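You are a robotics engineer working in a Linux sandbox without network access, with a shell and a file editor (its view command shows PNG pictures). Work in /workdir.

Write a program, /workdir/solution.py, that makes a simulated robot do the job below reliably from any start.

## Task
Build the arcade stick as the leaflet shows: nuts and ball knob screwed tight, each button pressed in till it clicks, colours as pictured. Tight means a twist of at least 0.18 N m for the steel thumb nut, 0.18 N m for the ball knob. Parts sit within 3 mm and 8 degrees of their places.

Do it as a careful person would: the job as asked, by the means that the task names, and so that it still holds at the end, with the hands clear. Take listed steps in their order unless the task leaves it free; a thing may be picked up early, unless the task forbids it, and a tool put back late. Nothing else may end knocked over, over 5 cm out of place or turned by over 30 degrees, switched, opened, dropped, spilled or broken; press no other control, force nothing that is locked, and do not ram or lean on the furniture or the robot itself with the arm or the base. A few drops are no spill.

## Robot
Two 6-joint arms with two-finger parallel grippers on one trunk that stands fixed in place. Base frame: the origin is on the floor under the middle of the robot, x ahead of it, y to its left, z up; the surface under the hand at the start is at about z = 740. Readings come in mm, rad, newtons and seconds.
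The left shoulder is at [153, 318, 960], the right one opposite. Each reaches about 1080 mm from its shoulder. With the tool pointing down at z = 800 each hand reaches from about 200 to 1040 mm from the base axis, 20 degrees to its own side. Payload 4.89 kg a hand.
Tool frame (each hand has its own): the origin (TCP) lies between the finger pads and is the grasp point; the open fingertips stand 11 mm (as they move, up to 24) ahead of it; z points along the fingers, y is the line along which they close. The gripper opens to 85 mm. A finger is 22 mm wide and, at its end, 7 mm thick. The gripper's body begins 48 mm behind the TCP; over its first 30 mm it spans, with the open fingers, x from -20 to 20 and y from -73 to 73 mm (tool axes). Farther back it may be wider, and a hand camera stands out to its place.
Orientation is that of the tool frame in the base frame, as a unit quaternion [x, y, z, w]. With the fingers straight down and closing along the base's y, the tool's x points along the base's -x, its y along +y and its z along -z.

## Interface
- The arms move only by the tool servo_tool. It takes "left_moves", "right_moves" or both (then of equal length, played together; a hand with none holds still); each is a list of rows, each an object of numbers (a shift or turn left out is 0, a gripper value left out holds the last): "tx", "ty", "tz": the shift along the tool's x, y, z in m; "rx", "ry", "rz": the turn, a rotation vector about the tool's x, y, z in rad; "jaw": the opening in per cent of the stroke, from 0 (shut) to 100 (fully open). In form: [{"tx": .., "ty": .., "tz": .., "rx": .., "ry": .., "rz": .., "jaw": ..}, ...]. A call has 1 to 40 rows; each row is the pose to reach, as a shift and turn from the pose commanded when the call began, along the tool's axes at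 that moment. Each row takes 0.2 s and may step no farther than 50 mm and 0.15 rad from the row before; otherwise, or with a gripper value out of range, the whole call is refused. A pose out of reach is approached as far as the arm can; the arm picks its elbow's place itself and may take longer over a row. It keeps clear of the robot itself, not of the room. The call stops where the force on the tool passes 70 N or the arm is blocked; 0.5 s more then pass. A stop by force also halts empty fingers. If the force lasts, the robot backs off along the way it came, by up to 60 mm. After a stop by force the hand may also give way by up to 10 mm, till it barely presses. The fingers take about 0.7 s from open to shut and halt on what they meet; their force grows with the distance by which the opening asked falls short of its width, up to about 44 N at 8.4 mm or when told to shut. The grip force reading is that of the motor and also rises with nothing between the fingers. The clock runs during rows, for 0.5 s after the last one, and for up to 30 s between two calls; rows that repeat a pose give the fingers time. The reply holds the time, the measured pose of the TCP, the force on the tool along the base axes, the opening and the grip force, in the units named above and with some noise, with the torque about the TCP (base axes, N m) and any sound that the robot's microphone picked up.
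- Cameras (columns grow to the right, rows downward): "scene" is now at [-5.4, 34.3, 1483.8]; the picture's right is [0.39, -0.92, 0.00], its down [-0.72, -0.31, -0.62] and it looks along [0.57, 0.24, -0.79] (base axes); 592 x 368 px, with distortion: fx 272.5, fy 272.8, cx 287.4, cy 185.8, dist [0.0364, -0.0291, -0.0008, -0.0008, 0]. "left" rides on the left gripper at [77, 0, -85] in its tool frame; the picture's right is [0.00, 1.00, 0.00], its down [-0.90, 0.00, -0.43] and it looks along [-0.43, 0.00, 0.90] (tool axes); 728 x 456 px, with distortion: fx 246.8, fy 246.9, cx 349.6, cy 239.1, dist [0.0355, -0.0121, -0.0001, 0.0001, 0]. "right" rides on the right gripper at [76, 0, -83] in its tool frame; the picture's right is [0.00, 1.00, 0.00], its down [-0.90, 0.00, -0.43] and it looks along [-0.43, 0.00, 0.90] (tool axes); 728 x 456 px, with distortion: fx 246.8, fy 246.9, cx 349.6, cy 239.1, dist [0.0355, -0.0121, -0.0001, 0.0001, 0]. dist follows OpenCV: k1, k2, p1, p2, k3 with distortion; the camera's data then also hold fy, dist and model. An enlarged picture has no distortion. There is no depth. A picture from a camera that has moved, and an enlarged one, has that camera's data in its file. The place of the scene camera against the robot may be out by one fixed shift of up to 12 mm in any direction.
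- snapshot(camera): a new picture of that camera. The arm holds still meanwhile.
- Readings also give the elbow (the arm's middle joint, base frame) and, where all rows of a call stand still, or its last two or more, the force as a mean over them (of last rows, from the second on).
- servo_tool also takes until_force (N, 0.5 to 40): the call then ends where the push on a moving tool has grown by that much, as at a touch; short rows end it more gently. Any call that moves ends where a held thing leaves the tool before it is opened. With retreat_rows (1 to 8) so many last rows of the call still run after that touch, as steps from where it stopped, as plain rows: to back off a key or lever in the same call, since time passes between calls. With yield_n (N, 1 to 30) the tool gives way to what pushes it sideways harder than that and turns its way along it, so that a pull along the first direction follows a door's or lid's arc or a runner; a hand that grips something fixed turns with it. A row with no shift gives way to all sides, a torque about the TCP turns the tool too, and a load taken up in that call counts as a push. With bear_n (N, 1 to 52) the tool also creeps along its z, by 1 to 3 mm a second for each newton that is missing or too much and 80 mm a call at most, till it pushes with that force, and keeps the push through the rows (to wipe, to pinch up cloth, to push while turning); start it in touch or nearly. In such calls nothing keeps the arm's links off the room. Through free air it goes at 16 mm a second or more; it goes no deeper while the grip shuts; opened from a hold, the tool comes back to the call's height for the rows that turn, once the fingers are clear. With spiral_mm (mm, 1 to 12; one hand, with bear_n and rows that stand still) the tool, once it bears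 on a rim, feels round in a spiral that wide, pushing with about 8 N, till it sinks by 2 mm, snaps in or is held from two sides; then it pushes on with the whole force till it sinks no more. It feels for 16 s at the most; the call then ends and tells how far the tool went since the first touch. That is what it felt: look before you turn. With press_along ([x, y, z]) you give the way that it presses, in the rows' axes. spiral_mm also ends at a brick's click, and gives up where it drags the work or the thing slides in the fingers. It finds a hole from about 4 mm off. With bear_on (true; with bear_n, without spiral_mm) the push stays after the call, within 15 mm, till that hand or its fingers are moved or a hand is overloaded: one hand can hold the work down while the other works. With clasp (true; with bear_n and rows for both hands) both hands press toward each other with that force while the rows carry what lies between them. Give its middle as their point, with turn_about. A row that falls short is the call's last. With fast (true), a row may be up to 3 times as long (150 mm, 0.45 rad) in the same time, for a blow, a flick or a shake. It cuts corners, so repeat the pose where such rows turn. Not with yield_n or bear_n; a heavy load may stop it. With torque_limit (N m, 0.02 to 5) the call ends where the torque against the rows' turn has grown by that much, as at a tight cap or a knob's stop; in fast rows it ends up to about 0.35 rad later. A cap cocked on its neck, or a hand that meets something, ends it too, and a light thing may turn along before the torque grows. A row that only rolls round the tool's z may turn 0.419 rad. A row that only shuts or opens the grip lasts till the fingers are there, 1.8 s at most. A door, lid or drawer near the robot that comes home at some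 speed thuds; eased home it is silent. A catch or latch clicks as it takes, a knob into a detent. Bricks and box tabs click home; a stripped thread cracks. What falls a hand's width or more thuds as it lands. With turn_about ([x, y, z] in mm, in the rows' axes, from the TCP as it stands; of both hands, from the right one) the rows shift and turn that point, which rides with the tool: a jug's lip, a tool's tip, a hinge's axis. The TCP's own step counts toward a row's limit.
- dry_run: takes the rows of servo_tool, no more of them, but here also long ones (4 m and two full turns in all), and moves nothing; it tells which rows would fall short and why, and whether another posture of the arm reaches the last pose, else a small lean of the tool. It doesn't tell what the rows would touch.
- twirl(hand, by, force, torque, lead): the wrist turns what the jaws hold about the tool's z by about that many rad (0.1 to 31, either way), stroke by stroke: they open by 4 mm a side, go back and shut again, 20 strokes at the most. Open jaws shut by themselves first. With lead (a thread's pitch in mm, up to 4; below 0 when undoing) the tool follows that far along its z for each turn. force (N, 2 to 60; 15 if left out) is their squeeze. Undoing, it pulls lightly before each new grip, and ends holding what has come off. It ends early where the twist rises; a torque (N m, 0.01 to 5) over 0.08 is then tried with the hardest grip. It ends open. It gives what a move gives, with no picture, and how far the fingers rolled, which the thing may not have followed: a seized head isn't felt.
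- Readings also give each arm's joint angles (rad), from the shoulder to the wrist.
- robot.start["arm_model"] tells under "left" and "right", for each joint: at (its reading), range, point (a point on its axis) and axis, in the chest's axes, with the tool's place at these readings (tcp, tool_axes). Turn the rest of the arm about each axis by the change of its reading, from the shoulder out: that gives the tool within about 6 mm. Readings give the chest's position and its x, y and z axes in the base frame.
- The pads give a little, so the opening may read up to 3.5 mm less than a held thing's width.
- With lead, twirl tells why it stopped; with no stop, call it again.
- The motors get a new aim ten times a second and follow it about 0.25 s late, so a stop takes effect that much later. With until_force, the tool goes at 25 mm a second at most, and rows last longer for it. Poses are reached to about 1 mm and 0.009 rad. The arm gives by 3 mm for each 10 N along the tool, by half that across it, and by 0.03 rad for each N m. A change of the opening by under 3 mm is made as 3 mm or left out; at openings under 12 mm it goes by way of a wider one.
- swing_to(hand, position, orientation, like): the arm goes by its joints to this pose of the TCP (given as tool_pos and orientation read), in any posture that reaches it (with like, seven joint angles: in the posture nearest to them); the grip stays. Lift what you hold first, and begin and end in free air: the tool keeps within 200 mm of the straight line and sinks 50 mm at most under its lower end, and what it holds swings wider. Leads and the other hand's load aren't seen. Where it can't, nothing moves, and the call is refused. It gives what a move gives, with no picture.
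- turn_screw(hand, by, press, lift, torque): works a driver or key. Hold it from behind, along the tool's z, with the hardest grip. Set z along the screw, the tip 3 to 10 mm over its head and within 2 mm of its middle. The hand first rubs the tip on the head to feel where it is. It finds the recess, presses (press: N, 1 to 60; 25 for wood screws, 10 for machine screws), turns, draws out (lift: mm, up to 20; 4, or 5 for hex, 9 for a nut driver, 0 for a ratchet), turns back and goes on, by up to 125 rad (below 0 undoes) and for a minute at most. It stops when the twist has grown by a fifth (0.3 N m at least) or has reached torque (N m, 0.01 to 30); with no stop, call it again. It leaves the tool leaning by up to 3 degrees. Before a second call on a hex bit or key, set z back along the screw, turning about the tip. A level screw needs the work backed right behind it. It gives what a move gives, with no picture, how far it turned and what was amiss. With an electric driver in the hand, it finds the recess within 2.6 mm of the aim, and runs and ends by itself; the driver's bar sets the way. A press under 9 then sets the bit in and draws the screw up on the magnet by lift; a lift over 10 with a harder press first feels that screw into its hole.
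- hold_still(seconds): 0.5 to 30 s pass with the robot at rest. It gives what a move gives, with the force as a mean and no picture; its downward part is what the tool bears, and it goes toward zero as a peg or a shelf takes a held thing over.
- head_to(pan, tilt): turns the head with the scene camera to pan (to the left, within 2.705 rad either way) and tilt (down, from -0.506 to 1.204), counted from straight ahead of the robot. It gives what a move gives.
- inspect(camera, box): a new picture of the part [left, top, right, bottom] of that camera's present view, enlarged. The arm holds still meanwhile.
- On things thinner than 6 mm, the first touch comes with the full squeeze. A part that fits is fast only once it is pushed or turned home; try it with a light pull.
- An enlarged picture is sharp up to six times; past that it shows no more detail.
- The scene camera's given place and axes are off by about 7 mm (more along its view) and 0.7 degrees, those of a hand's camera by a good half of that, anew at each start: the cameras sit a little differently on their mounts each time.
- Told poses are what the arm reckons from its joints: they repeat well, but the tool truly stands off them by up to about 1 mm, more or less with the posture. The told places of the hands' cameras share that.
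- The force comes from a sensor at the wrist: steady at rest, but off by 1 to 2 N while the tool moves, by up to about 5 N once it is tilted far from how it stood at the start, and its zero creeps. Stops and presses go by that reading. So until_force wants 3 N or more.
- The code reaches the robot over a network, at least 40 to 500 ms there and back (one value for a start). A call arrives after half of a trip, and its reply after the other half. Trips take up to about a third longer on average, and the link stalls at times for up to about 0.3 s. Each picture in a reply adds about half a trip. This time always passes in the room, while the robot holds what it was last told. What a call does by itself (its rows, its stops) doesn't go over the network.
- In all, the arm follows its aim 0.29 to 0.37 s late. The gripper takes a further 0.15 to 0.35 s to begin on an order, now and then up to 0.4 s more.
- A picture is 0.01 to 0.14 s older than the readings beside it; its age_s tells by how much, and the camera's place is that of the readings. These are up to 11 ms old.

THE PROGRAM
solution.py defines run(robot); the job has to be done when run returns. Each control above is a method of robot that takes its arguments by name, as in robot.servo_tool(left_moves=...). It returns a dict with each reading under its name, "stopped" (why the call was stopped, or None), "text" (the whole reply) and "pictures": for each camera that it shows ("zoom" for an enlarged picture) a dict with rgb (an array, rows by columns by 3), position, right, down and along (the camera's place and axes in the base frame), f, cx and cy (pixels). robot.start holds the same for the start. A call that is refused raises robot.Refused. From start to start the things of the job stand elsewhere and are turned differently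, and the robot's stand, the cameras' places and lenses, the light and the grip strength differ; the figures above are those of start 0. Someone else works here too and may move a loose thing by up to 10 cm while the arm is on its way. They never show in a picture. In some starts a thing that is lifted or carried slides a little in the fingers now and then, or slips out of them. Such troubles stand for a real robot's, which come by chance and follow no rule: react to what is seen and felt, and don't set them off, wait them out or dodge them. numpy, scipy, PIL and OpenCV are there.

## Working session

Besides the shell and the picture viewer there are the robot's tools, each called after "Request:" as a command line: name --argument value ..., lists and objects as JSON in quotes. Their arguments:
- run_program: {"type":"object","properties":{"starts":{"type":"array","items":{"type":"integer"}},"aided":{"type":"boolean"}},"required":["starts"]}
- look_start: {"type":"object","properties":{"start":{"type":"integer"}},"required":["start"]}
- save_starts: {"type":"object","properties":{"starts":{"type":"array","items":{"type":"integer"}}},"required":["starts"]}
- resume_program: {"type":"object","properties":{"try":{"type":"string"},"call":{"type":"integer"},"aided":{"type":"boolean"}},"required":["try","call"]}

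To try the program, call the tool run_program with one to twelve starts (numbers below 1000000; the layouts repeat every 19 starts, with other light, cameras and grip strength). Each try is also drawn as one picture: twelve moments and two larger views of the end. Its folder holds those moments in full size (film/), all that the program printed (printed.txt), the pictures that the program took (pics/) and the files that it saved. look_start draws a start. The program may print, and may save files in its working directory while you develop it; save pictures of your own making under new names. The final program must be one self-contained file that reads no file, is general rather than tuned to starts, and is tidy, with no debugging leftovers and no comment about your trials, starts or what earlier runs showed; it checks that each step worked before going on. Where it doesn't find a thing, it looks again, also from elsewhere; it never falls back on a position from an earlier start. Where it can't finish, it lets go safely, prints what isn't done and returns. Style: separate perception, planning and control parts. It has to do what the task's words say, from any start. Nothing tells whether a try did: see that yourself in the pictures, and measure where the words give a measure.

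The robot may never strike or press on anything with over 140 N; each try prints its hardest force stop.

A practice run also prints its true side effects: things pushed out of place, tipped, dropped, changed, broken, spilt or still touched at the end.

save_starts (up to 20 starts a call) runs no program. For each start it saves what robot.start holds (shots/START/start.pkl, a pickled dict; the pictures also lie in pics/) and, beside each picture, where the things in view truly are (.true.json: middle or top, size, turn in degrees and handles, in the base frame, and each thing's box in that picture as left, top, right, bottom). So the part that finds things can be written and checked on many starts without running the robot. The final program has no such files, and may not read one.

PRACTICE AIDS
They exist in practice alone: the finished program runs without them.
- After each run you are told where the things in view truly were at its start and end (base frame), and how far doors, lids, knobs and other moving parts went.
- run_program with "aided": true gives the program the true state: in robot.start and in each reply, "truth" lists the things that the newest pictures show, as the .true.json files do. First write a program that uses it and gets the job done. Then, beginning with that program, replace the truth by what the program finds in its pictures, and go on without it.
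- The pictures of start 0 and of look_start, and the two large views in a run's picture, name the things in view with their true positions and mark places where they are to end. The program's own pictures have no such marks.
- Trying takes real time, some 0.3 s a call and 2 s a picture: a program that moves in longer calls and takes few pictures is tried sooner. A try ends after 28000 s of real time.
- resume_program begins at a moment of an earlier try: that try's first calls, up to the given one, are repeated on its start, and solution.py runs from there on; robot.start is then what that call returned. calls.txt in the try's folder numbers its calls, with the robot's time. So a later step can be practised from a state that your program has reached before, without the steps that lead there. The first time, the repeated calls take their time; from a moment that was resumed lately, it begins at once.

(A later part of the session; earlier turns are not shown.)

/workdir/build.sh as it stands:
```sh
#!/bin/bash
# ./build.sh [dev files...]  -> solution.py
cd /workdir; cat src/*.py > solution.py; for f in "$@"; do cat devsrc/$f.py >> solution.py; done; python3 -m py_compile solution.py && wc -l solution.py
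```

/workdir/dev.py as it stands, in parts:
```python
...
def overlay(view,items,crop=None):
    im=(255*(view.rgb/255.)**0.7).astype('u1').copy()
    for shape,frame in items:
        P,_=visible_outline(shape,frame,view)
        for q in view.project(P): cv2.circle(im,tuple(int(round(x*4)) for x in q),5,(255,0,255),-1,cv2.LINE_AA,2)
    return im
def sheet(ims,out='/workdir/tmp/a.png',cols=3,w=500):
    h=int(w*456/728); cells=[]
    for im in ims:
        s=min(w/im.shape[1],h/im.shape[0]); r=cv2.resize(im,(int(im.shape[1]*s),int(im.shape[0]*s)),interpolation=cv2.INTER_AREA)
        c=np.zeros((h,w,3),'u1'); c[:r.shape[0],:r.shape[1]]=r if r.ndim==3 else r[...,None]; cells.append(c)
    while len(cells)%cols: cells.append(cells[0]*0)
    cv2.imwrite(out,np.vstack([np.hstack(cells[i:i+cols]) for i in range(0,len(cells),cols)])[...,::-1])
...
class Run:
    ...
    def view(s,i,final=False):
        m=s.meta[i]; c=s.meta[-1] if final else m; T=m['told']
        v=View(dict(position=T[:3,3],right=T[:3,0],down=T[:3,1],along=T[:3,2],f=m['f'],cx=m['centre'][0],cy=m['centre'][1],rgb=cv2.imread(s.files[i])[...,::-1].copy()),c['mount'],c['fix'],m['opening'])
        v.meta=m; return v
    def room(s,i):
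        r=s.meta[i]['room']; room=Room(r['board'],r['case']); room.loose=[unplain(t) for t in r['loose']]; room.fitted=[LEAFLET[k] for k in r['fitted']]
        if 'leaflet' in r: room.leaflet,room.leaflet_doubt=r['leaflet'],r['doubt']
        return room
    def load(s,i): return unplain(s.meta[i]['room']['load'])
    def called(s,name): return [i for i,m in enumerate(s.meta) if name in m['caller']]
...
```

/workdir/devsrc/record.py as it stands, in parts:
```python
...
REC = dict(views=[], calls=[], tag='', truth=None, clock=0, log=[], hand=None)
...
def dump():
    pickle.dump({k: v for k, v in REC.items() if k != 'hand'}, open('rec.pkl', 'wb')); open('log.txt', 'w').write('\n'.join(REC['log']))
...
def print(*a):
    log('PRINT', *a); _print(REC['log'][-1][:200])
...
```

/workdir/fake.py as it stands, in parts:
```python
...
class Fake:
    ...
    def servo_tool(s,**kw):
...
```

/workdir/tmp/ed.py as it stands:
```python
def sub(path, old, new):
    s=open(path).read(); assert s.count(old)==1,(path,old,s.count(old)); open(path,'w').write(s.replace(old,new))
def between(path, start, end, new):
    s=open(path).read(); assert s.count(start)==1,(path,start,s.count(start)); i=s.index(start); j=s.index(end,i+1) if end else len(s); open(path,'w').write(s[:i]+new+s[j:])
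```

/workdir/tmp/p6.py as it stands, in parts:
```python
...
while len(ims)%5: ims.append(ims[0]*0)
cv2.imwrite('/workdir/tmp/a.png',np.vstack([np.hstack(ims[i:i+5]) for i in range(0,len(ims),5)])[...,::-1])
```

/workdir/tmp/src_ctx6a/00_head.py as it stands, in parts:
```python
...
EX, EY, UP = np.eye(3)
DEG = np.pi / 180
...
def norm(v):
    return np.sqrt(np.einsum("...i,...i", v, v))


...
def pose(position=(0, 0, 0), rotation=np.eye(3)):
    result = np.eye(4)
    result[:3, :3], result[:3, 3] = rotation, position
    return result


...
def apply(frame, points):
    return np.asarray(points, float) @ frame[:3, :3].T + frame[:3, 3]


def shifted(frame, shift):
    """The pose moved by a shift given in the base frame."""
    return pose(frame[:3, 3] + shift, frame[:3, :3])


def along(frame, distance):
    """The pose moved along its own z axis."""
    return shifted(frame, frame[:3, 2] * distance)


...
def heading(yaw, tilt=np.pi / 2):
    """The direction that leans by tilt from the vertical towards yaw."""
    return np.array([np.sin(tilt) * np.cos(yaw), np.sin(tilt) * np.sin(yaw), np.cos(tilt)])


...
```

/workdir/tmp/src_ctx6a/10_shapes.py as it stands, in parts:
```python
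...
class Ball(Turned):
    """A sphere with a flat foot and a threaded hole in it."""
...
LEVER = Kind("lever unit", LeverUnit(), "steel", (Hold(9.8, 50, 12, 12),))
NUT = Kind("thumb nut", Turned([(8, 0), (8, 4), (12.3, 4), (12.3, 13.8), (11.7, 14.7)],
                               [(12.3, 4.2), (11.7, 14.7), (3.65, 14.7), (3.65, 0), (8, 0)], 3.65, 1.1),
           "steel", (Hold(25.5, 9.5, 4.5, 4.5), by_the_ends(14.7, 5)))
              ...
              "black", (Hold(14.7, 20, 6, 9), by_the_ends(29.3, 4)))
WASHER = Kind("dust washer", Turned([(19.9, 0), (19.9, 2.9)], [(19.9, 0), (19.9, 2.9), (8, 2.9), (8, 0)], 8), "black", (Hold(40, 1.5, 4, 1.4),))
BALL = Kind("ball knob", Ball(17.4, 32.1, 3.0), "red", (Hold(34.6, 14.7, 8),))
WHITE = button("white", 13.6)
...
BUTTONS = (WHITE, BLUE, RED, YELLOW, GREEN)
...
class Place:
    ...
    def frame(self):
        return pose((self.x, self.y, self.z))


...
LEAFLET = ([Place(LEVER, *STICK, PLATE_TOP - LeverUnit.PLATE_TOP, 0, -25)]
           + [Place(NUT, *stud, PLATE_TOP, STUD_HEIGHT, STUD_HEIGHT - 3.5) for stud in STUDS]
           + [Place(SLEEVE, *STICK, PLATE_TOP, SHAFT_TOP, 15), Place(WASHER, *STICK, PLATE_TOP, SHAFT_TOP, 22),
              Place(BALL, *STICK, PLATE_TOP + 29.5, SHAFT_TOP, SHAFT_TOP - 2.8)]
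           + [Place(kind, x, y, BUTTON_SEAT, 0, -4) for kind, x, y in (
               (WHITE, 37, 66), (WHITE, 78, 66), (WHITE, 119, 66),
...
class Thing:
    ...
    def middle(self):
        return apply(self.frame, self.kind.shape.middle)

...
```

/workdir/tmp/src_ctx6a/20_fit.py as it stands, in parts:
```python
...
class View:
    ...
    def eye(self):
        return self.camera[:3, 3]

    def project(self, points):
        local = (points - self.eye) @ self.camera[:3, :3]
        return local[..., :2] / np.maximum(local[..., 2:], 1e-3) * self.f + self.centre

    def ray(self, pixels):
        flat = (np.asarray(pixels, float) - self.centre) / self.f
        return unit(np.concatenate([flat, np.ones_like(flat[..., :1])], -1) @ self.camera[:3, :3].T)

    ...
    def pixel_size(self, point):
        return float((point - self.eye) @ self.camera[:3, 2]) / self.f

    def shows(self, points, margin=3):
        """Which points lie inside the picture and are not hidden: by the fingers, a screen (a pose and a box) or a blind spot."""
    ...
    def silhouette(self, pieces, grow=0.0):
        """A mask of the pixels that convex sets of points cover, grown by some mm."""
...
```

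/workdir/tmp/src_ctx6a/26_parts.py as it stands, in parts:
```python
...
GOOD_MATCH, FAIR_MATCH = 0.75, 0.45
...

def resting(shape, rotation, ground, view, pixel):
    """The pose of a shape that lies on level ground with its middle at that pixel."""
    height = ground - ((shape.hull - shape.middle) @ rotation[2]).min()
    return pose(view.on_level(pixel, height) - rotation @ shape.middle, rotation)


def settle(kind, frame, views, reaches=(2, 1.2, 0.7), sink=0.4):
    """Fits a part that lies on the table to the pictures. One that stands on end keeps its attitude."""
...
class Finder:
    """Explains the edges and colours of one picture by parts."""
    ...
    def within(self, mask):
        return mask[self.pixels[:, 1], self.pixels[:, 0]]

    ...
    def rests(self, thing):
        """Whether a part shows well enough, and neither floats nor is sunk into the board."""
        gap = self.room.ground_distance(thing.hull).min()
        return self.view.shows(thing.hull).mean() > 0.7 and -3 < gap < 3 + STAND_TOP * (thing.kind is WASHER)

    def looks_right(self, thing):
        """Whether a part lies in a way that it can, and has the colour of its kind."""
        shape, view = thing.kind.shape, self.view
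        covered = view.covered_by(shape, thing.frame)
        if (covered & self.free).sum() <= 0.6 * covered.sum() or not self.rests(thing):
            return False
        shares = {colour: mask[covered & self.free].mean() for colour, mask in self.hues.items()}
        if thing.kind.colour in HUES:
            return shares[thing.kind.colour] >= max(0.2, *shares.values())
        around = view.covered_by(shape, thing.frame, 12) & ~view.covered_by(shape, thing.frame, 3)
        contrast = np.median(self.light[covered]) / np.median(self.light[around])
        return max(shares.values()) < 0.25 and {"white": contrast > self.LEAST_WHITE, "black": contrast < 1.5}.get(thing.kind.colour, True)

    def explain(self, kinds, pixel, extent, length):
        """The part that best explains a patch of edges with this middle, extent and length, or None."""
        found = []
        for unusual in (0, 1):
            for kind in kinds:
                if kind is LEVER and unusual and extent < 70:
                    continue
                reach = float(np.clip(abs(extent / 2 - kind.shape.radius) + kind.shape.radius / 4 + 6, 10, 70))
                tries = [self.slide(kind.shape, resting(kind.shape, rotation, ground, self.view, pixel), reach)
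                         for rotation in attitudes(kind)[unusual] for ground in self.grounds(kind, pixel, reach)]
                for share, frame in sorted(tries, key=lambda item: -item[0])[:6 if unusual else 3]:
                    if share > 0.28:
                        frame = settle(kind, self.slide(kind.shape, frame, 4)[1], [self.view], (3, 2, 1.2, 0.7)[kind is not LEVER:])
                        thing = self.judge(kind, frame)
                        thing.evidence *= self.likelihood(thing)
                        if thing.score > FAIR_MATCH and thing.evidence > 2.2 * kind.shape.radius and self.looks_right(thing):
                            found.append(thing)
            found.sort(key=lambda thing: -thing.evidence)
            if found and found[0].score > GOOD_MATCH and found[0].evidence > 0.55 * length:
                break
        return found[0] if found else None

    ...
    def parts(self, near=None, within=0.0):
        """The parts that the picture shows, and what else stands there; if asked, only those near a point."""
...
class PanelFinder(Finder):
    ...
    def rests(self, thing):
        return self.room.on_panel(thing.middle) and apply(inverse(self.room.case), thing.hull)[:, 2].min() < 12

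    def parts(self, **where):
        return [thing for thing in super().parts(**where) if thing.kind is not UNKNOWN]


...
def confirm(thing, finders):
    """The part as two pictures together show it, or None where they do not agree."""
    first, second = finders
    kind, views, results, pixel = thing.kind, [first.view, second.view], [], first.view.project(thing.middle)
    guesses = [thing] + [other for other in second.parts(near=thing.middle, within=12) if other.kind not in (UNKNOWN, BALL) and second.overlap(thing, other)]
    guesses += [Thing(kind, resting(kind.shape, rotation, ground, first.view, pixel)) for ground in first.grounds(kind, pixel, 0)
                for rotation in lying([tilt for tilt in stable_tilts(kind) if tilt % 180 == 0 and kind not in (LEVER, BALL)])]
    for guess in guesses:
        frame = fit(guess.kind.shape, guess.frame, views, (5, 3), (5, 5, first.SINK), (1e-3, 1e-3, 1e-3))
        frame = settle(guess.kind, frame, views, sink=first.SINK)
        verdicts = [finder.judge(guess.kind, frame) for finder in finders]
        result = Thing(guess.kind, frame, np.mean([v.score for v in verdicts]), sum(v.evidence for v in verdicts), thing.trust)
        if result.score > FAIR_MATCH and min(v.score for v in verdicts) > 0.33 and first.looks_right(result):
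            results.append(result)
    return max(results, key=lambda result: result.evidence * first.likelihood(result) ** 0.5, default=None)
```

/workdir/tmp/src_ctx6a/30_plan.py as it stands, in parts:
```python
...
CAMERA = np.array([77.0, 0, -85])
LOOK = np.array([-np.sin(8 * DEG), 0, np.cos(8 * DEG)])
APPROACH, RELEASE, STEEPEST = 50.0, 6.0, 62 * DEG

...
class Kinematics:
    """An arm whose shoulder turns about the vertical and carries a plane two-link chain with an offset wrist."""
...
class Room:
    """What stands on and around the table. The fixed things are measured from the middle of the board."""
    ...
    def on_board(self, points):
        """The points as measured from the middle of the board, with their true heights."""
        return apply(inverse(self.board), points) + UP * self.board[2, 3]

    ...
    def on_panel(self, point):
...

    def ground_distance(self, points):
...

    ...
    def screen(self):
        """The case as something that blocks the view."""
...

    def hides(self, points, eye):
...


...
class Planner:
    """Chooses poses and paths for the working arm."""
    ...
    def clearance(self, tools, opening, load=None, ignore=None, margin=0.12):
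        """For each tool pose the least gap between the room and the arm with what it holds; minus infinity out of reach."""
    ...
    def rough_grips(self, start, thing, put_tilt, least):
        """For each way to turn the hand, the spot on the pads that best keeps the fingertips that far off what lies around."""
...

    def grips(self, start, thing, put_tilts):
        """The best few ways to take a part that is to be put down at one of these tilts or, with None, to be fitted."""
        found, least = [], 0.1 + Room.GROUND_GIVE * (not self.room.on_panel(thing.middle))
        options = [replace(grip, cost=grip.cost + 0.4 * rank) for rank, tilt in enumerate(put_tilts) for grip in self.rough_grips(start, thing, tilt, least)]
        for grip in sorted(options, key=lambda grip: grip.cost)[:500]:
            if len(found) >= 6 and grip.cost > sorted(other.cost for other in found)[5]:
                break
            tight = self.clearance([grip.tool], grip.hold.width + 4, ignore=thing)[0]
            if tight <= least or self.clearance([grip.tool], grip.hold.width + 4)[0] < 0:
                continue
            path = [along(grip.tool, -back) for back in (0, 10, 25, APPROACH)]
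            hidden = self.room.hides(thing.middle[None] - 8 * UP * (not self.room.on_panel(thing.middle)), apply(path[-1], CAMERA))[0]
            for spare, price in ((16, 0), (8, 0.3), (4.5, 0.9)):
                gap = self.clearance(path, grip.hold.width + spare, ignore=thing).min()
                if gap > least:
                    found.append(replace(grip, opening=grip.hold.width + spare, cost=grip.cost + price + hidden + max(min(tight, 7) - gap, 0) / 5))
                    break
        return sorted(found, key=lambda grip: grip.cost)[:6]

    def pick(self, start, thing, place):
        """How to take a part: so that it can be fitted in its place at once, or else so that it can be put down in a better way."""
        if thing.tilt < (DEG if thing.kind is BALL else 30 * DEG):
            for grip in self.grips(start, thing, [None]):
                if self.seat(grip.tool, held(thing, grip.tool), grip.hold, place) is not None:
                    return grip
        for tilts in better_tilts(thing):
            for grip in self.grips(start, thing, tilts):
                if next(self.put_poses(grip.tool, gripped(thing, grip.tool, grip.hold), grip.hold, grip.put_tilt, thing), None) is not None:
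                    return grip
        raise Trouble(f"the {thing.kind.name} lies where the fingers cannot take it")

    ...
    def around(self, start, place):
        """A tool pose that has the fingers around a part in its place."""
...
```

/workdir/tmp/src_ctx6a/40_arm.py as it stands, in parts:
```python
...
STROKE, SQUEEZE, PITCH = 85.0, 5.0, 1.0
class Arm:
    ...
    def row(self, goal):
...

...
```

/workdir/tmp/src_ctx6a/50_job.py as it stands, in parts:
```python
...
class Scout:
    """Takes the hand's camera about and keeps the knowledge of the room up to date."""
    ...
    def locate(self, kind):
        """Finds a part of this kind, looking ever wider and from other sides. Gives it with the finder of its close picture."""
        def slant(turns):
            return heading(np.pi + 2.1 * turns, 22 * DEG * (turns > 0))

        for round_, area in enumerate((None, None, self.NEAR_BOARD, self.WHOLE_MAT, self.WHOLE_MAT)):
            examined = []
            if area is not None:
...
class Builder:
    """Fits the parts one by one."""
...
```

```bash
cd /workdir && cat tmp/ed.py && cat > tmp/e1.py <<'EOF'
import sys; sys.path.insert(0,'/workdir/tmp')
from ed import *
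P='/workdir/src/26_parts.py'
sub(P,'''def resting(shape, rotation''','''def allowance(thing):
    """The share of the usual edges that a part can be expected to show: the rings of a button's rim vanish when it lies on its side."""
    return 0.75 if thing.kind in BUTTONS and abs(thing.frame[2, 2]) < 0.3 else 1.0


def resting(shape, rotation''')
sub(P,'''                        if thing.score > FAIR_MATCH and thing.evidence > 2.2 * kind.shape.radius and self.looks_right(thing):
''','''                        strength = min(thing.score / FAIR_MATCH, thing.evidence / (2.2 * kind.shape.radius))
                        if strength > allowance(thing) and self.looks_right(thing):
''')
sub(P,'''        if result.score > FAIR_MATCH and min(v.score for v in verdicts) > 0.33 and first.looks_right(result):
''','''        if min(result.score / FAIR_MATCH, *(v.score / 0.33 for v in verdicts)) > allowance(result) and first.looks_right(result):
''')
sub(P,'''        return max(shares.values()) < 0.25 and {"white": contrast > self.LEAST_WHITE, "black": contrast < 1.5}.get(thing.kind.colour, True)
''','''        patterned = self.within(around).sum() / around.sum() > 0.14 * view.pixel_size(thing.middle)
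        shade_fits = {"white": contrast > self.LEAST_WHITE, "dark": contrast < 1.5, "black": contrast < 0.85}.get(thing.kind.colour, True)
        return max(shares.values()) < 0.25 and shade_fits and not patterned
''')
sub(P,'''        """Whether a part lies in a way that it can, and has the colour of its kind."""''','''        """Whether a part lies in a way that it can, has the colour of its kind, and is no mere figure in a pattern."""''')
sub('/workdir/src/10_shapes.py','''(8, 0)], 8), "black",''','''(8, 0)], 8), "dark",''')
EOF
python3 tmp/e1.py && time python3 tmp/p6.py examine tmp/ex1.pkl
```

```text
def sub(path, old, new):
    s=open(path).read(); assert s.count(old)==1,(path,old,s.count(old)); open(path,'w').write(s.replace(old,new))
def between(path, start, end, new):
    s=open(path).read(); assert s.count(start)==1,(path,start,s.count(start)); i=s.index(start); j=s.index(end,i+1) if end else len(s); open(path,'w').write(s[:i]+new+s[j:])
{'time': 316, 'views': 545, 'n': 739, 'ok': 726, 'false': 10, 'pose': 6, 'falseu': 2, 'miss': 4, 'kind': 1, 'unk': 2}
real	2m48.661s
user	5m18.130s
sys	0m3.481s
```

View /workdir/tmp/a.png

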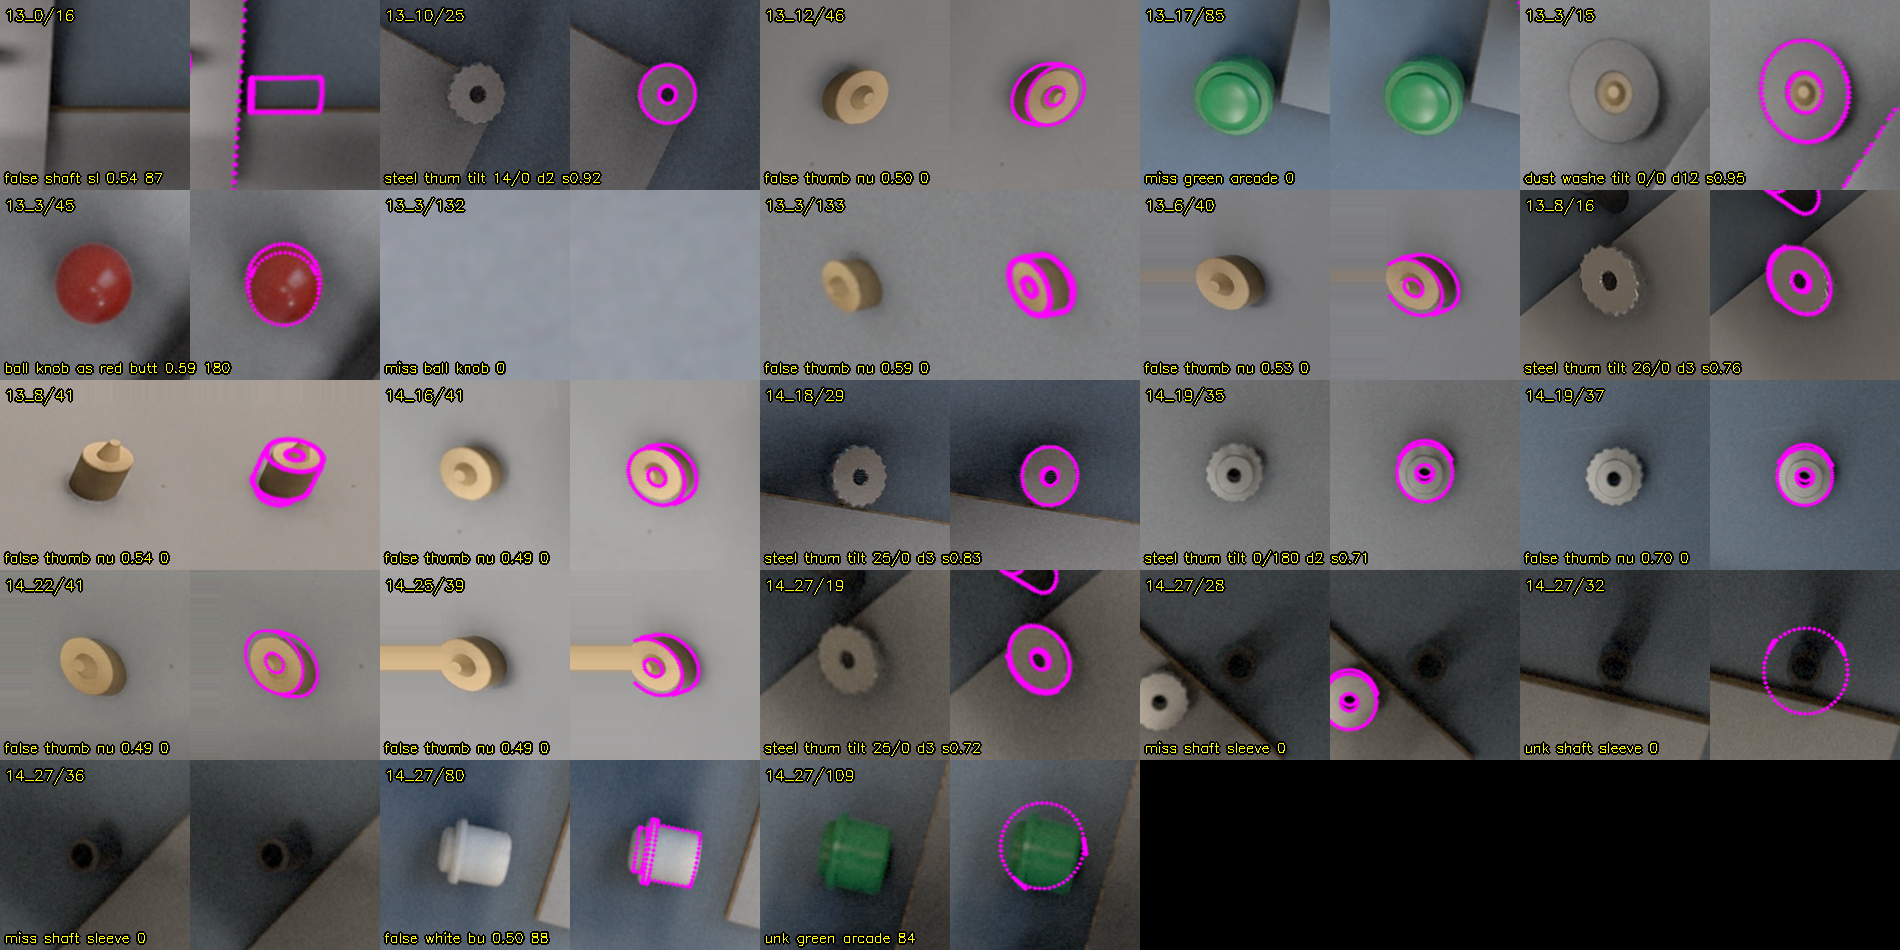

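```bash
cd /workdir && cat > tmp/c8.py <<'EOF'
exec(open('/workdir/dev.py').read())
ims=[]
_j=Finder.judge
def judge(self,kind,frame):
    t=_j(self,kind,frame)
    print('   ',kind.name,t.middle.round(1),round(t.tilt/DEG),'s%.2f ev%.0f'%(t.score,t.evidence),self.looks_right(t),self.rests(t), self.room.ground_distance(t.hull).min().round(1))
    return t
Finder.judge=judge
for n,i,name in (('013_start17',85,'green'),('013_start3',45,'ball')):
    r=Run(n); v=r.view(i); room=r.room(i); v.screens=[room.screen()]
    F=Finder(v,room)
    for t in r.meta[i]['truth']:
        c=np.array(t['centre'])
        if name in t['name'] and v.shows(c[None])[0] and not room.on_panel(c):
            print(n,i,t,room.on_board(c)); F.parts(near=c,within=5)
    im=overlay(v,[]); im[~F.free]//=2; im[F.pixels[:,1],F.pixels[:,0]]=(0,255,255); ims.append(im)
sheet(ims,cols=2,w=700)
EOF
python3 tmp/c8.py
```

```text
013_start17 85 {'name': 'green arcade button', 'centre': [523.0, -5.0, 754.0], 'size': [33.0, 33.0, 29.0], 'yaw': 126.0, 'tilt': 0, 'foot_top_z': [740.0, 769.0]} [-164.27 -399.19  753.94]
    thumb nut [571.8  49.6 747.4] 0 s0.51 ev33 False False -12.0
    thumb nut [571.   50.4 759.3] 0 s0.59 ev44 True True -0.0
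    shaft sleeve [495.3  73.4 754.6] 0 s0.45 ev19 False True -0.0
    shaft sleeve [497.1  73.1 766.7] 0 s0.41 ev16 False False 12.0
    dust washer [485.3  81.9 741.4] 0 s0.35 ev23 False True -0.0
    dust washer [563.4  45.4 765.4] 0 s0.30 ev15 True True 11.9
    dust washer [567.   42.4 753.4] 0 s0.27 ev11 True True -0.1
    white button [567.8  52.6 766.5] 0 s0.93 ev159 True True -0.0
    white button [567.8  51.7 754.5] 0 s0.70 ev74 False False -12.1
    green button [493.2  81.3 754.5] 0 s0.75 ev155 False True 0.0
    green button [495.5  81.4 766.5] 0 s0.59 ev84 False False 12.0
    lever unit [542.5  58.2 800.7] 96 s0.23 ev20 True True 0.0
    lever unit [542.2  77.9 767.4] 94 s0.65 ev97 False False -3.1
    lever unit [542.6  83.  779.3] 95 s0.29 ev38 True True 0.1
    lever unit [545.4  59.8 812.2] 94 s0.64 ev61 True True -0.9
    lever unit [522.7 111.5 800. ] 95 s0.11 ev3 False False -10.0
    lever unit [519.8  49.8 799.9] 96 s0.06 ev2 False False -8.3
    thumb nut [567.1  48.9 761.5] 19 s0.56 ev42 True True -0.1
    thumb nut [568.9  51.8 749.8] 21 s0.58 ev50 False False -12.0
    thumb nut [568.9  48.7 761.4] 18 s0.63 ev54 True True -0.0
    thumb nut [570.1  49.8 761.3] 17 s0.57 ev43 True True -0.1
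    thumb nut [569.4  45.7 749.3] 16 s0.53 ev36 False False -11.9
    thumb nut [571.5  49.  749.6] 17 s0.47 ev33 False False -11.8
    shaft sleeve [488.2  79.9 747.7] 92 s0.49 ev31 False True -0.1
    shaft sleeve [488.2  79.9 747.6] 88 s0.50 ev32 False True -0.1
    shaft sleeve [568.4  50.3 747.6] 88 s0.48 ev20 False False -12.0
    shaft sleeve [568.4  50.2 747.8] 93 s0.54 ev23 False False -12.1
    shaft sleeve [528.5  17.7 760.1] 86 s0.56 ev18 True True -0.1
    shaft sleeve [570.   50.7 748. ] 94 s0.48 ev19 False False -12.1
    dust washer [489.3  79.6 754.3] 42 s0.40 ev37 False True -0.0
    dust washer [493.4  79.  754.5] 42 s0.42 ev43 False True 0.1
    dust washer [490.2  79.1 747.2] 16 s0.39 ev38 False True 0.3
    dust washer [494.1  79.5 754.9] 47 s0.45 ev52 False True -0.4
    dust washer [489.9  80.4 753.5] 40 s0.35 ev29 False True -0.1
    dust washer [496.8  78.  767. ] 46 s0.40 ev40 False True 11.7
    white button [564.9  53.1 768.7] 17 s0.72 ev103 True True -0.1
    white button [565.5  54.1 768.8] 18 s0.67 ev88 True True -0.1
    white button [564.3  53.5 757.4] 25 s0.62 ev76 False False -12.0
    white button [570.2  49.7 754.5] 180 s0.68 ev62 False False -12.1
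    white button [566.5  50.1 756.5] 8 s0.83 ev113 False False -11.4
    white button [564.8  52.  769. ] 21 s0.71 ev98 True True -0.2
    green button [493.3  81.5 766.5] 180 s0.64 ev74 False False 12.0
    green button [490.7  81.7 754.5] 180 s0.59 ev70 False True 0.0
    green button [492.6  80.4 758.6] 24 s0.67 ev105 False True 0.0
    green button [492.7  80.3 758.6] 24 s0.67 ev105 False True 0.0
    green button [493.9  81.5 758.3] 22 s0.57 ev83 False True 0.1
    green button [493.8  81.  758.3] 23 s0.59 ev90 False True -0.1
013_start3 45 {'name': 'ball knob', 'centre': [618.0, 543.0, 768.0], 'size': [35.0, 35.0, 32.0], 'yaw': -99.0, 'tilt': 0, 'foot_top_z': [752.0, 784.0]} [-71.1  149.9  767.99]
    ball knob [617.7 542.5 766.7] 0 s0.60 ev42 True True -0.0
    red button [618.4 543.6 766.5] 0 s0.48 ev47 True True -0.0
    red button [617.4 543.2 766.5] 180 s0.59 ev63 True True -0.0
    red button [617.2 542.6 769.7] 17 s0.42 ev35 True True -0.0
    red button [619.1 541.9 770.2] 22 s0.47 ev53 True True -0.2
    red button [617.  543.9 769.8] 18 s0.42 ev32 True True 0.0
    red button [618.2 543.4 769.8] 14 s0.40 ev28 True True 0.5
    red button [615.6 543.9 770.4] 25 s0.44 ev44 True True -0.2
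```

View /workdir/tmp/a.png

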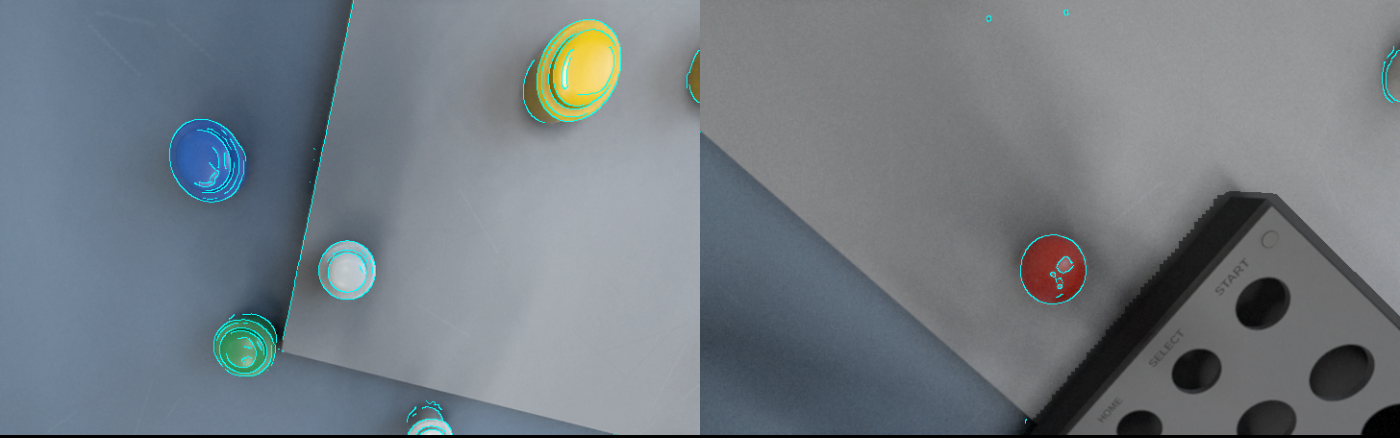

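```bash
cd /workdir && cat > tmp/c12.py <<'EOF'
exec(open('/workdir/dev.py').read())
import os
for d in sorted(glob.glob('/workdir/runs/01[34]_start*')):
    r=Run(os.path.basename(d))
    for i in [i for i in r.called('examine') if r.meta[i]['tag'].startswith('5 ')][:1]:
        v=r.view(i); room=r.room(i); v.screens=[room.screen()]
        t=[t for t in r.meta[i]['truth'] if 'ball' in t['name']]
        if not t: continue
        t=t[0]; c=np.array(t['centre']); F=Finder(v,room)
        rays=v.ray(F.pixels); rel=c-v.eye; dist=norm(np.cross(rays,rel)); ok=(abs(dist-17.4)<3)&F.within(v.silhouette([c+BALL.shape.hull-BALL.shape.middle],3))
        top=t['foot_top_z'][1]
        def res(x): return norm(np.cross(rays[ok],np.array([x[0],x[1],top-17.4])-v.eye))-x[2]
        s=least_squares(res,[c[0],c[1],17.4],loss='cauchy',f_scale=0.2)
        fr=settle(BALL,resting(BALL.shape,np.eye(3),t['foot_top_z'][0],v,v.project(np.array([*s.x[:2],top-17.4]))),[v])
        print(r.name,i,'tilt',t['tilt'],'r %.2f'%s.x[2],'top',top,'score %.2f'%F.judge(BALL,fr).score,[(x.kind.name,round(x.score,2),round(x.evidence)) for x in F.parts(near=c,within=5)])
EOF
python3 tmp/c12.py
```

```text
013_start0 39 tilt 0 r 16.97 top 784.0 score 0.76 [('ball knob', 0.76, 70)]
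013_start1 39 tilt 0 r 16.98 top 773.0 score 0.90 [('ball knob', 0.9, 95)]
013_start10 43 tilt 0 r 17.01 top 773.0 score 0.89 [('ball knob', 0.89, 95)]
013_start11 39 tilt 163 r 16.80 top 779.0 score 0.74 [('ball knob', 0.95, 118)]
013_start12 46 tilt 0 r 17.03 top 784.0 score 0.84 [('ball knob', 0.84, 85)]
013_start14 41 tilt 0 r 16.99 top 773.0 score 0.87 [('ball knob', 0.87, 92)]
013_start17 38 tilt 116 r 16.20 top 783.0 score 0.55 [('ball knob', 0.92, 116)]
013_start3 45 tilt 0 r 16.70 top 784.0 score 0.59 [('red button', 0.59, 48)]
013_start6 40 tilt 0 r 17.10 top 773.0 score 0.91 [('ball knob', 0.91, 102)]
013_start7 39 tilt 0 r 17.12 top 773.0 score 0.89 [('ball knob', 0.89, 100)]
013_start8 39 tilt 142 r 16.60 top 782.0 score 0.54 [('ball knob', 0.97, 123)]
013_start9 45 tilt 0 r 17.06 top 784.0 score 0.80 [('ball knob', 0.8, 79)]
014_start13 40 tilt 0 r 17.00 top 784.0 score 0.80 [('ball knob', 0.8, 75)]
014_start15 39 tilt 0 r 16.61 top 773.0 score 0.61 [('red button', 0.54, 43)]
014_start16 41 tilt 0 r 16.85 top 784.0 score 0.76 [('ball knob', 0.76, 66)]
014_start18 43 tilt 0 r 17.09 top 773.0 score 0.92 [('ball knob', 0.92, 106)]
014_start19 55 tilt 0 r 16.92 top 784.0 score 0.76 [('ball knob', 0.78, 72)]
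014_start2 40 tilt 0 r 16.92 top 784.0 score 0.81 [('ball knob', 0.81, 84)]
014_start22 41 tilt 0 r 17.20 top 784.0 score 0.90 [('ball knob', 0.9, 101)]
014_start25 39 tilt 0 r 17.07 top 773.0 score 0.88 [('ball knob', 0.88, 96)]
014_start27 61 tilt 142 r 16.66 top 782.0 score 0.61 [('ball knob', 0.96, 117)]
014_start36 39 tilt 116 r 16.37 top 783.0 score 0.56 [('ball knob', 0.91, 105)]
014_start4 38 tilt 0 r 17.01 top 784.0 score 0.84 [('ball knob', 0.84, 84)]
014_start5 39 tilt 0 r 17.21 top 773.0 score 0.91 [('ball knob', 0.91, 90)]
```

```bash
cd /workdir && cat > tmp/c13.py <<'EOF'
exec(open('/workdir/dev.py').read())
import os
out={}
for d in sorted(glob.glob('/workdir/runs/01[34]_start*')):
    r=Run(os.path.basename(d))
    for fn in ('examine','second_look'):
      for i in [i for i in r.called(fn) if r.meta[i]['tag'].startswith('5 ') and 'find_hole' not in r.meta[i]['caller']][:1]:
        v=r.view(i); room=r.room(i); v.screens=[room.screen()]
        t=[t for t in r.meta[i]['truth'] if 'ball' in t['name']]
        if not t or t[0]['tilt']: continue
        t=t[0]; c=np.array(t['centre']); F=Finder(v,room); row=[]
        for R in (17.4,17.2,17.0,16.8):
            BALL.shape=Ball(R,R+14.7,3.0)
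            fr=settle(BALL,pose([*c[:2],t['foot_top_z'][0]]),[v],(3,2,1.2,0.7)); row.append(F.judge(BALL,fr).score)
        out.setdefault(fn,[]).append(row)
for k,a in out.items(): print(k,len(a),'mean',np.mean(a,0),'min',np.min(a,0))
EOF
python3 tmp/c13.py; grep -h "closes_on (34.60" runs/014*/log.txt | sed 's/.* w//' | sort | uniq -c | head -20
```

```text
examine 19 mean [0.82 0.91 0.93 0.89] min [0.6  0.71 0.73 0.65]
second_look 19 mean [0.92 0.94 0.91 0.79] min [0.72 0.77 0.74 0.63]
      1 33.4   
      7 33.5   
      4 33.6   
      1 33.7   
      1 33.8   
      1 34.0   
      1 34.1   
      3 34.3   
      5 34.4   
      2 34.5   
      2 34.6   
```

```bash
cd /workdir && cat > tmp/e2.py <<'EOF'
import sys; sys.path.insert(0,'/workdir/tmp')
from ed import *
sub('/workdir/src/10_shapes.py','Ball(17.4, 32.1, 3.0)','Ball(17.15, 31.85, 3.0)')
P='/workdir/src/30_plan.py'
between(P,'''    def grips(self, start, thing, put_tilts):''','''    def pick(self''','''    def with_opening(self, grip, thing, least):
        """The grip with the opening that best gets the fingers down past the part and what lies around it, or None."""
        tight = self.clearance([grip.tool], grip.hold.width + 4, ignore=thing)[0]
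        if tight <= least or self.clearance([grip.tool], grip.hold.width + 4)[0] < 0:
            return None
        path = [along(grip.tool, -back) for back in (0, 10, 25, APPROACH)]
        strays = [shifted(grip.tool, STRAY * heading(yaw * DEG)) for yaw in range(0, 360, 90)]
        hidden = self.room.hides(thing.middle[None] - 8 * UP * (not self.room.on_panel(thing.middle)), apply(path[-1], CAMERA))[0]
        options = []
        for spare, price in ((16, 0), (8, 0.3), (4.5, 0.9)):
            gap, stray_gap = self.clearance(path + strays, grip.hold.width + spare, ignore=thing).reshape(2, -1).min(1)
            if gap > least:
                fine = 0.8 * (stray_gap <= least) + max(min(tight, 7) - gap, 0) / 5
                options.append(replace(grip, opening=grip.hold.width + spare, cost=grip.cost + price + hidden + fine))
                if stray_gap > least:
                    break
        return min(options, key=lambda option: option.cost, default=None)

    def grips(self, start, thing, put_tilts):
        """The best few ways to take a part that is to be put down at one of these tilts or, with None, to be fitted."""
        found, least = [], 0.1 + Room.GROUND_GIVE * (not self.room.on_panel(thing.middle))
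        options = [replace(grip, cost=grip.cost + 0.4 * rank) for rank, tilt in enumerate(put_tilts) for grip in self.rough_grips(start, thing, tilt, least)]
        for rough in sorted(options, key=lambda grip: grip.cost)[:500]:
            if len(found) >= 6 and rough.cost > found[5].cost:
                break
            grip = self.with_opening(rough, thing, least)
            if grip is not None:
                found = sorted(found + [grip], key=lambda grip: grip.cost)
        return found[:6]

''')
sub(P,'APPROACH, RELEASE, STEEPEST = 50.0, 6.0, 62 * DEG','APPROACH, RELEASE, STRAY, STEEPEST = 50.0, 6.0, 2.0, 62 * DEG')
J='/workdir/src/50_job.py'
sub(J,'''        def slant(turns):
            return heading(np.pi + 2.1 * turns, 22 * DEG * (turns > 0))

        for round_, area in enumerate((None, None, self.NEAR_BOARD, self.WHOLE_MAT, self.WHOLE_MAT)):
''','''        def slant(turns):
            return heading(np.pi + 2.3 * turns, min(20 + 2 * turns, 30) * DEG * (turns > 0))

        for round_, area in enumerate((None, None) + (self.NEAR_BOARD, self.WHOLE_MAT) * 3):
''')
EOF
python3 tmp/e2.py && cat > tmp/c14.py <<'EOF'
exec(open('/workdir/dev.py').read())
import pickle
r=Run('014_start18'); st=pickle.load(open(sorted(glob.glob('/workdir/shots/*/start.pkl'))[0],'rb'))
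K=Kinematics(st['arm_model']['left'],np.array(st['chest position']))
for i,kind,pl in ((21,NUT,1),(47,BALL,5)):
    room=r.room(i); P=Planner(K,room); t=min([t for t in room.loose if t.kind is kind],key=lambda t:norm(t.middle-r.meta[i]['tool'][:3,3]))
    g=P.pick(r.meta[i]['tool'],t,LEAFLET[pl]); print(kind.name,g.opening,g.cost,g.tool[:3,1],g.tool[:3,3])
EOF
python3 tmp/c14.py; time python3 tmp/g2.py mat,edge,panel 12 2>&1 | tail -15 | cut -c1-220
```

```text
thumb nut 41.5 0.5444249656361493 [-0.  1.  0.] [528.81 731.35 768.87]
ball knob 42.6 0.325350698050725 [-1.  0.  0.] [509.65 635.46 769.05]
BAD 8 edge dust washer t0 at [ 124. -422.] ([914. -78.]): [' washer lies where the fingers cannot take it'] 0s
BAD 17 edge thumb nut t180 at [-163. -175.] ([527. 218.]): ['umb nut lies where the fingers cannot take it'] 1s
BAD 15 mat dust washer t0 at [292. 486.] ([1033.  776.]): [' washer lies where the fingers cannot take it'] 0s
Counter({(np.str_('panel'), True): 34, (np.str_('edge'), True): 26, (np.str_('mat'), True): 21, (np.str_('edge'), False): 2, (np.str_('mat'), False): 1})
real	0m52.086s
user	1m33.734s
sys	0m3.176s
```

```bash
cd /workdir; for f in runs/01[34]*/log.txt; do grep -h -A4 "PRINT.*left the" $f | grep -E "PRINT|free_up" | cut -c1-110 | tr '\n' ' ' | sed "s|^|$f |"; grep -q "PRINT.*left the" $f && echo; done | cut -c1-420
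```

```text
runs/013_start12/log.txt [118 s c56 p20] PRINT lever unit: stopped in row 2 (left hand): the held thing left the tool; the commanded po [120 s c57 p20] free_up (0)  -> [551.8 765.1 833.3]   
runs/013_start14/log.txt [1055 s c384 p74] PRINT yellow button: it has left the fingers [1056 s c385 p74] free_up (0)  -> [665.4 200.1 819.4]   
runs/013_start17/log.txt [958 s c368 p70] PRINT ball knob: it has left the fingers [959 s c369 p70] free_up (50)  -> [491.5 834.4 802.5]   
runs/013_start3/log.txt [388 s c109 p29] PRINT thumb nut: it has left the fingers [390 s c110 p29] free_up (0)  -> [463.7 601.7 810.2]   [838 s c260 p61] PRINT ball knob: it has left the fingers [839 s c261 p61] free_up (50)  -> [471.2 614.4 802.1]   
runs/013_start9/log.txt [75 s c41 p17] PRINT lever unit: stopped in row 2 (left hand): the held thing left the tool; the commanded pos [76 s c42 p17] free_up (0)  -> [563.9 370.4 833.1]   
runs/014_start19/log.txt [369 s c118 p32] PRINT thumb nut: stopped in row 2 (left hand): the held thing left the tool; the commanded po [370 s c119 p32] free_up ()  -> [504.9 685.1 810.5]   
```

```bash
cd /workdir && cat > devsrc/chaos.py <<'EOF'


# ---------------- development: drop parts on purpose to test the recovery ----------------
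PLAN = {}
def chaos(robot, name, kw):
    hand = REC['hand']
    if not PLAN:
        rng = np.random.default_rng(int(abs(sum(robot.start['left_tool_pos']) * 10 + robot.start['pictures']['left']['f'] * 1000)))
        PLAN['rng'] = rng
        for i in [3, 4, *rng.choice([0, 1, 2, 5], 1), *rng.choice(np.arange(6, 17), 3, replace=False)]:
            PLAN[int(i)] = rng.choice(['lift', 'carry', 'hover'], p=[0.5, 0.25, 0.25])
    if name != 'servo_tool' or hand is None or hand.load is None or 'left_moves' not in kw or len(kw) > 1: return kw
    index, stack = int(REC['tag'].split()[0]), [f.name for f in traceback.extract_stack()]
    mode, rows = PLAN.get(index), kw['left_moves']
    if mode == 'lift' and 'take' in stack and 'follow' in stack: k = len(rows)
    elif mode == 'carry' and 'aim' in stack and 'follow' in stack: k = int(PLAN['rng'].integers(1, len(rows) + 1))
    elif mode == 'hover' and 'aim' in stack and 'follow' in stack: k = len(rows)
    else: return kw
    del PLAN[index]
    r = robot.servo_tool(left_moves=rows[:k])
    robot.servo_tool(left_moves=[{'jaw': min(100, (hand.hold.width + 8) / 0.85)}, {'tz': 0.0}, {'tz': 0.0}])
    print('CHAOS drop', REC['tag'], mode, r['left_tool_pos'], 'over panel' * hand.room.on_panel(np.array(r['left_tool_pos'])))
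    return dict(left_moves=[{'jaw': (hand.hold.width - SQUEEZE) / 0.85}])
CHAOS = chaos
_add2 = Builder.add
def add2(self, place):
    try: _add2(self, place)
    except Lost as e:
        print('LOST', REC['tag'], e); dump(); self.scout.failures.clear()
        if place.kind is LEVER or 'too much' in str(e): raise
Builder.add = add2
Scout.MOST_SECONDS = 4000
EOF
./build.sh record chaos
```

```text
2242 solution.py
```

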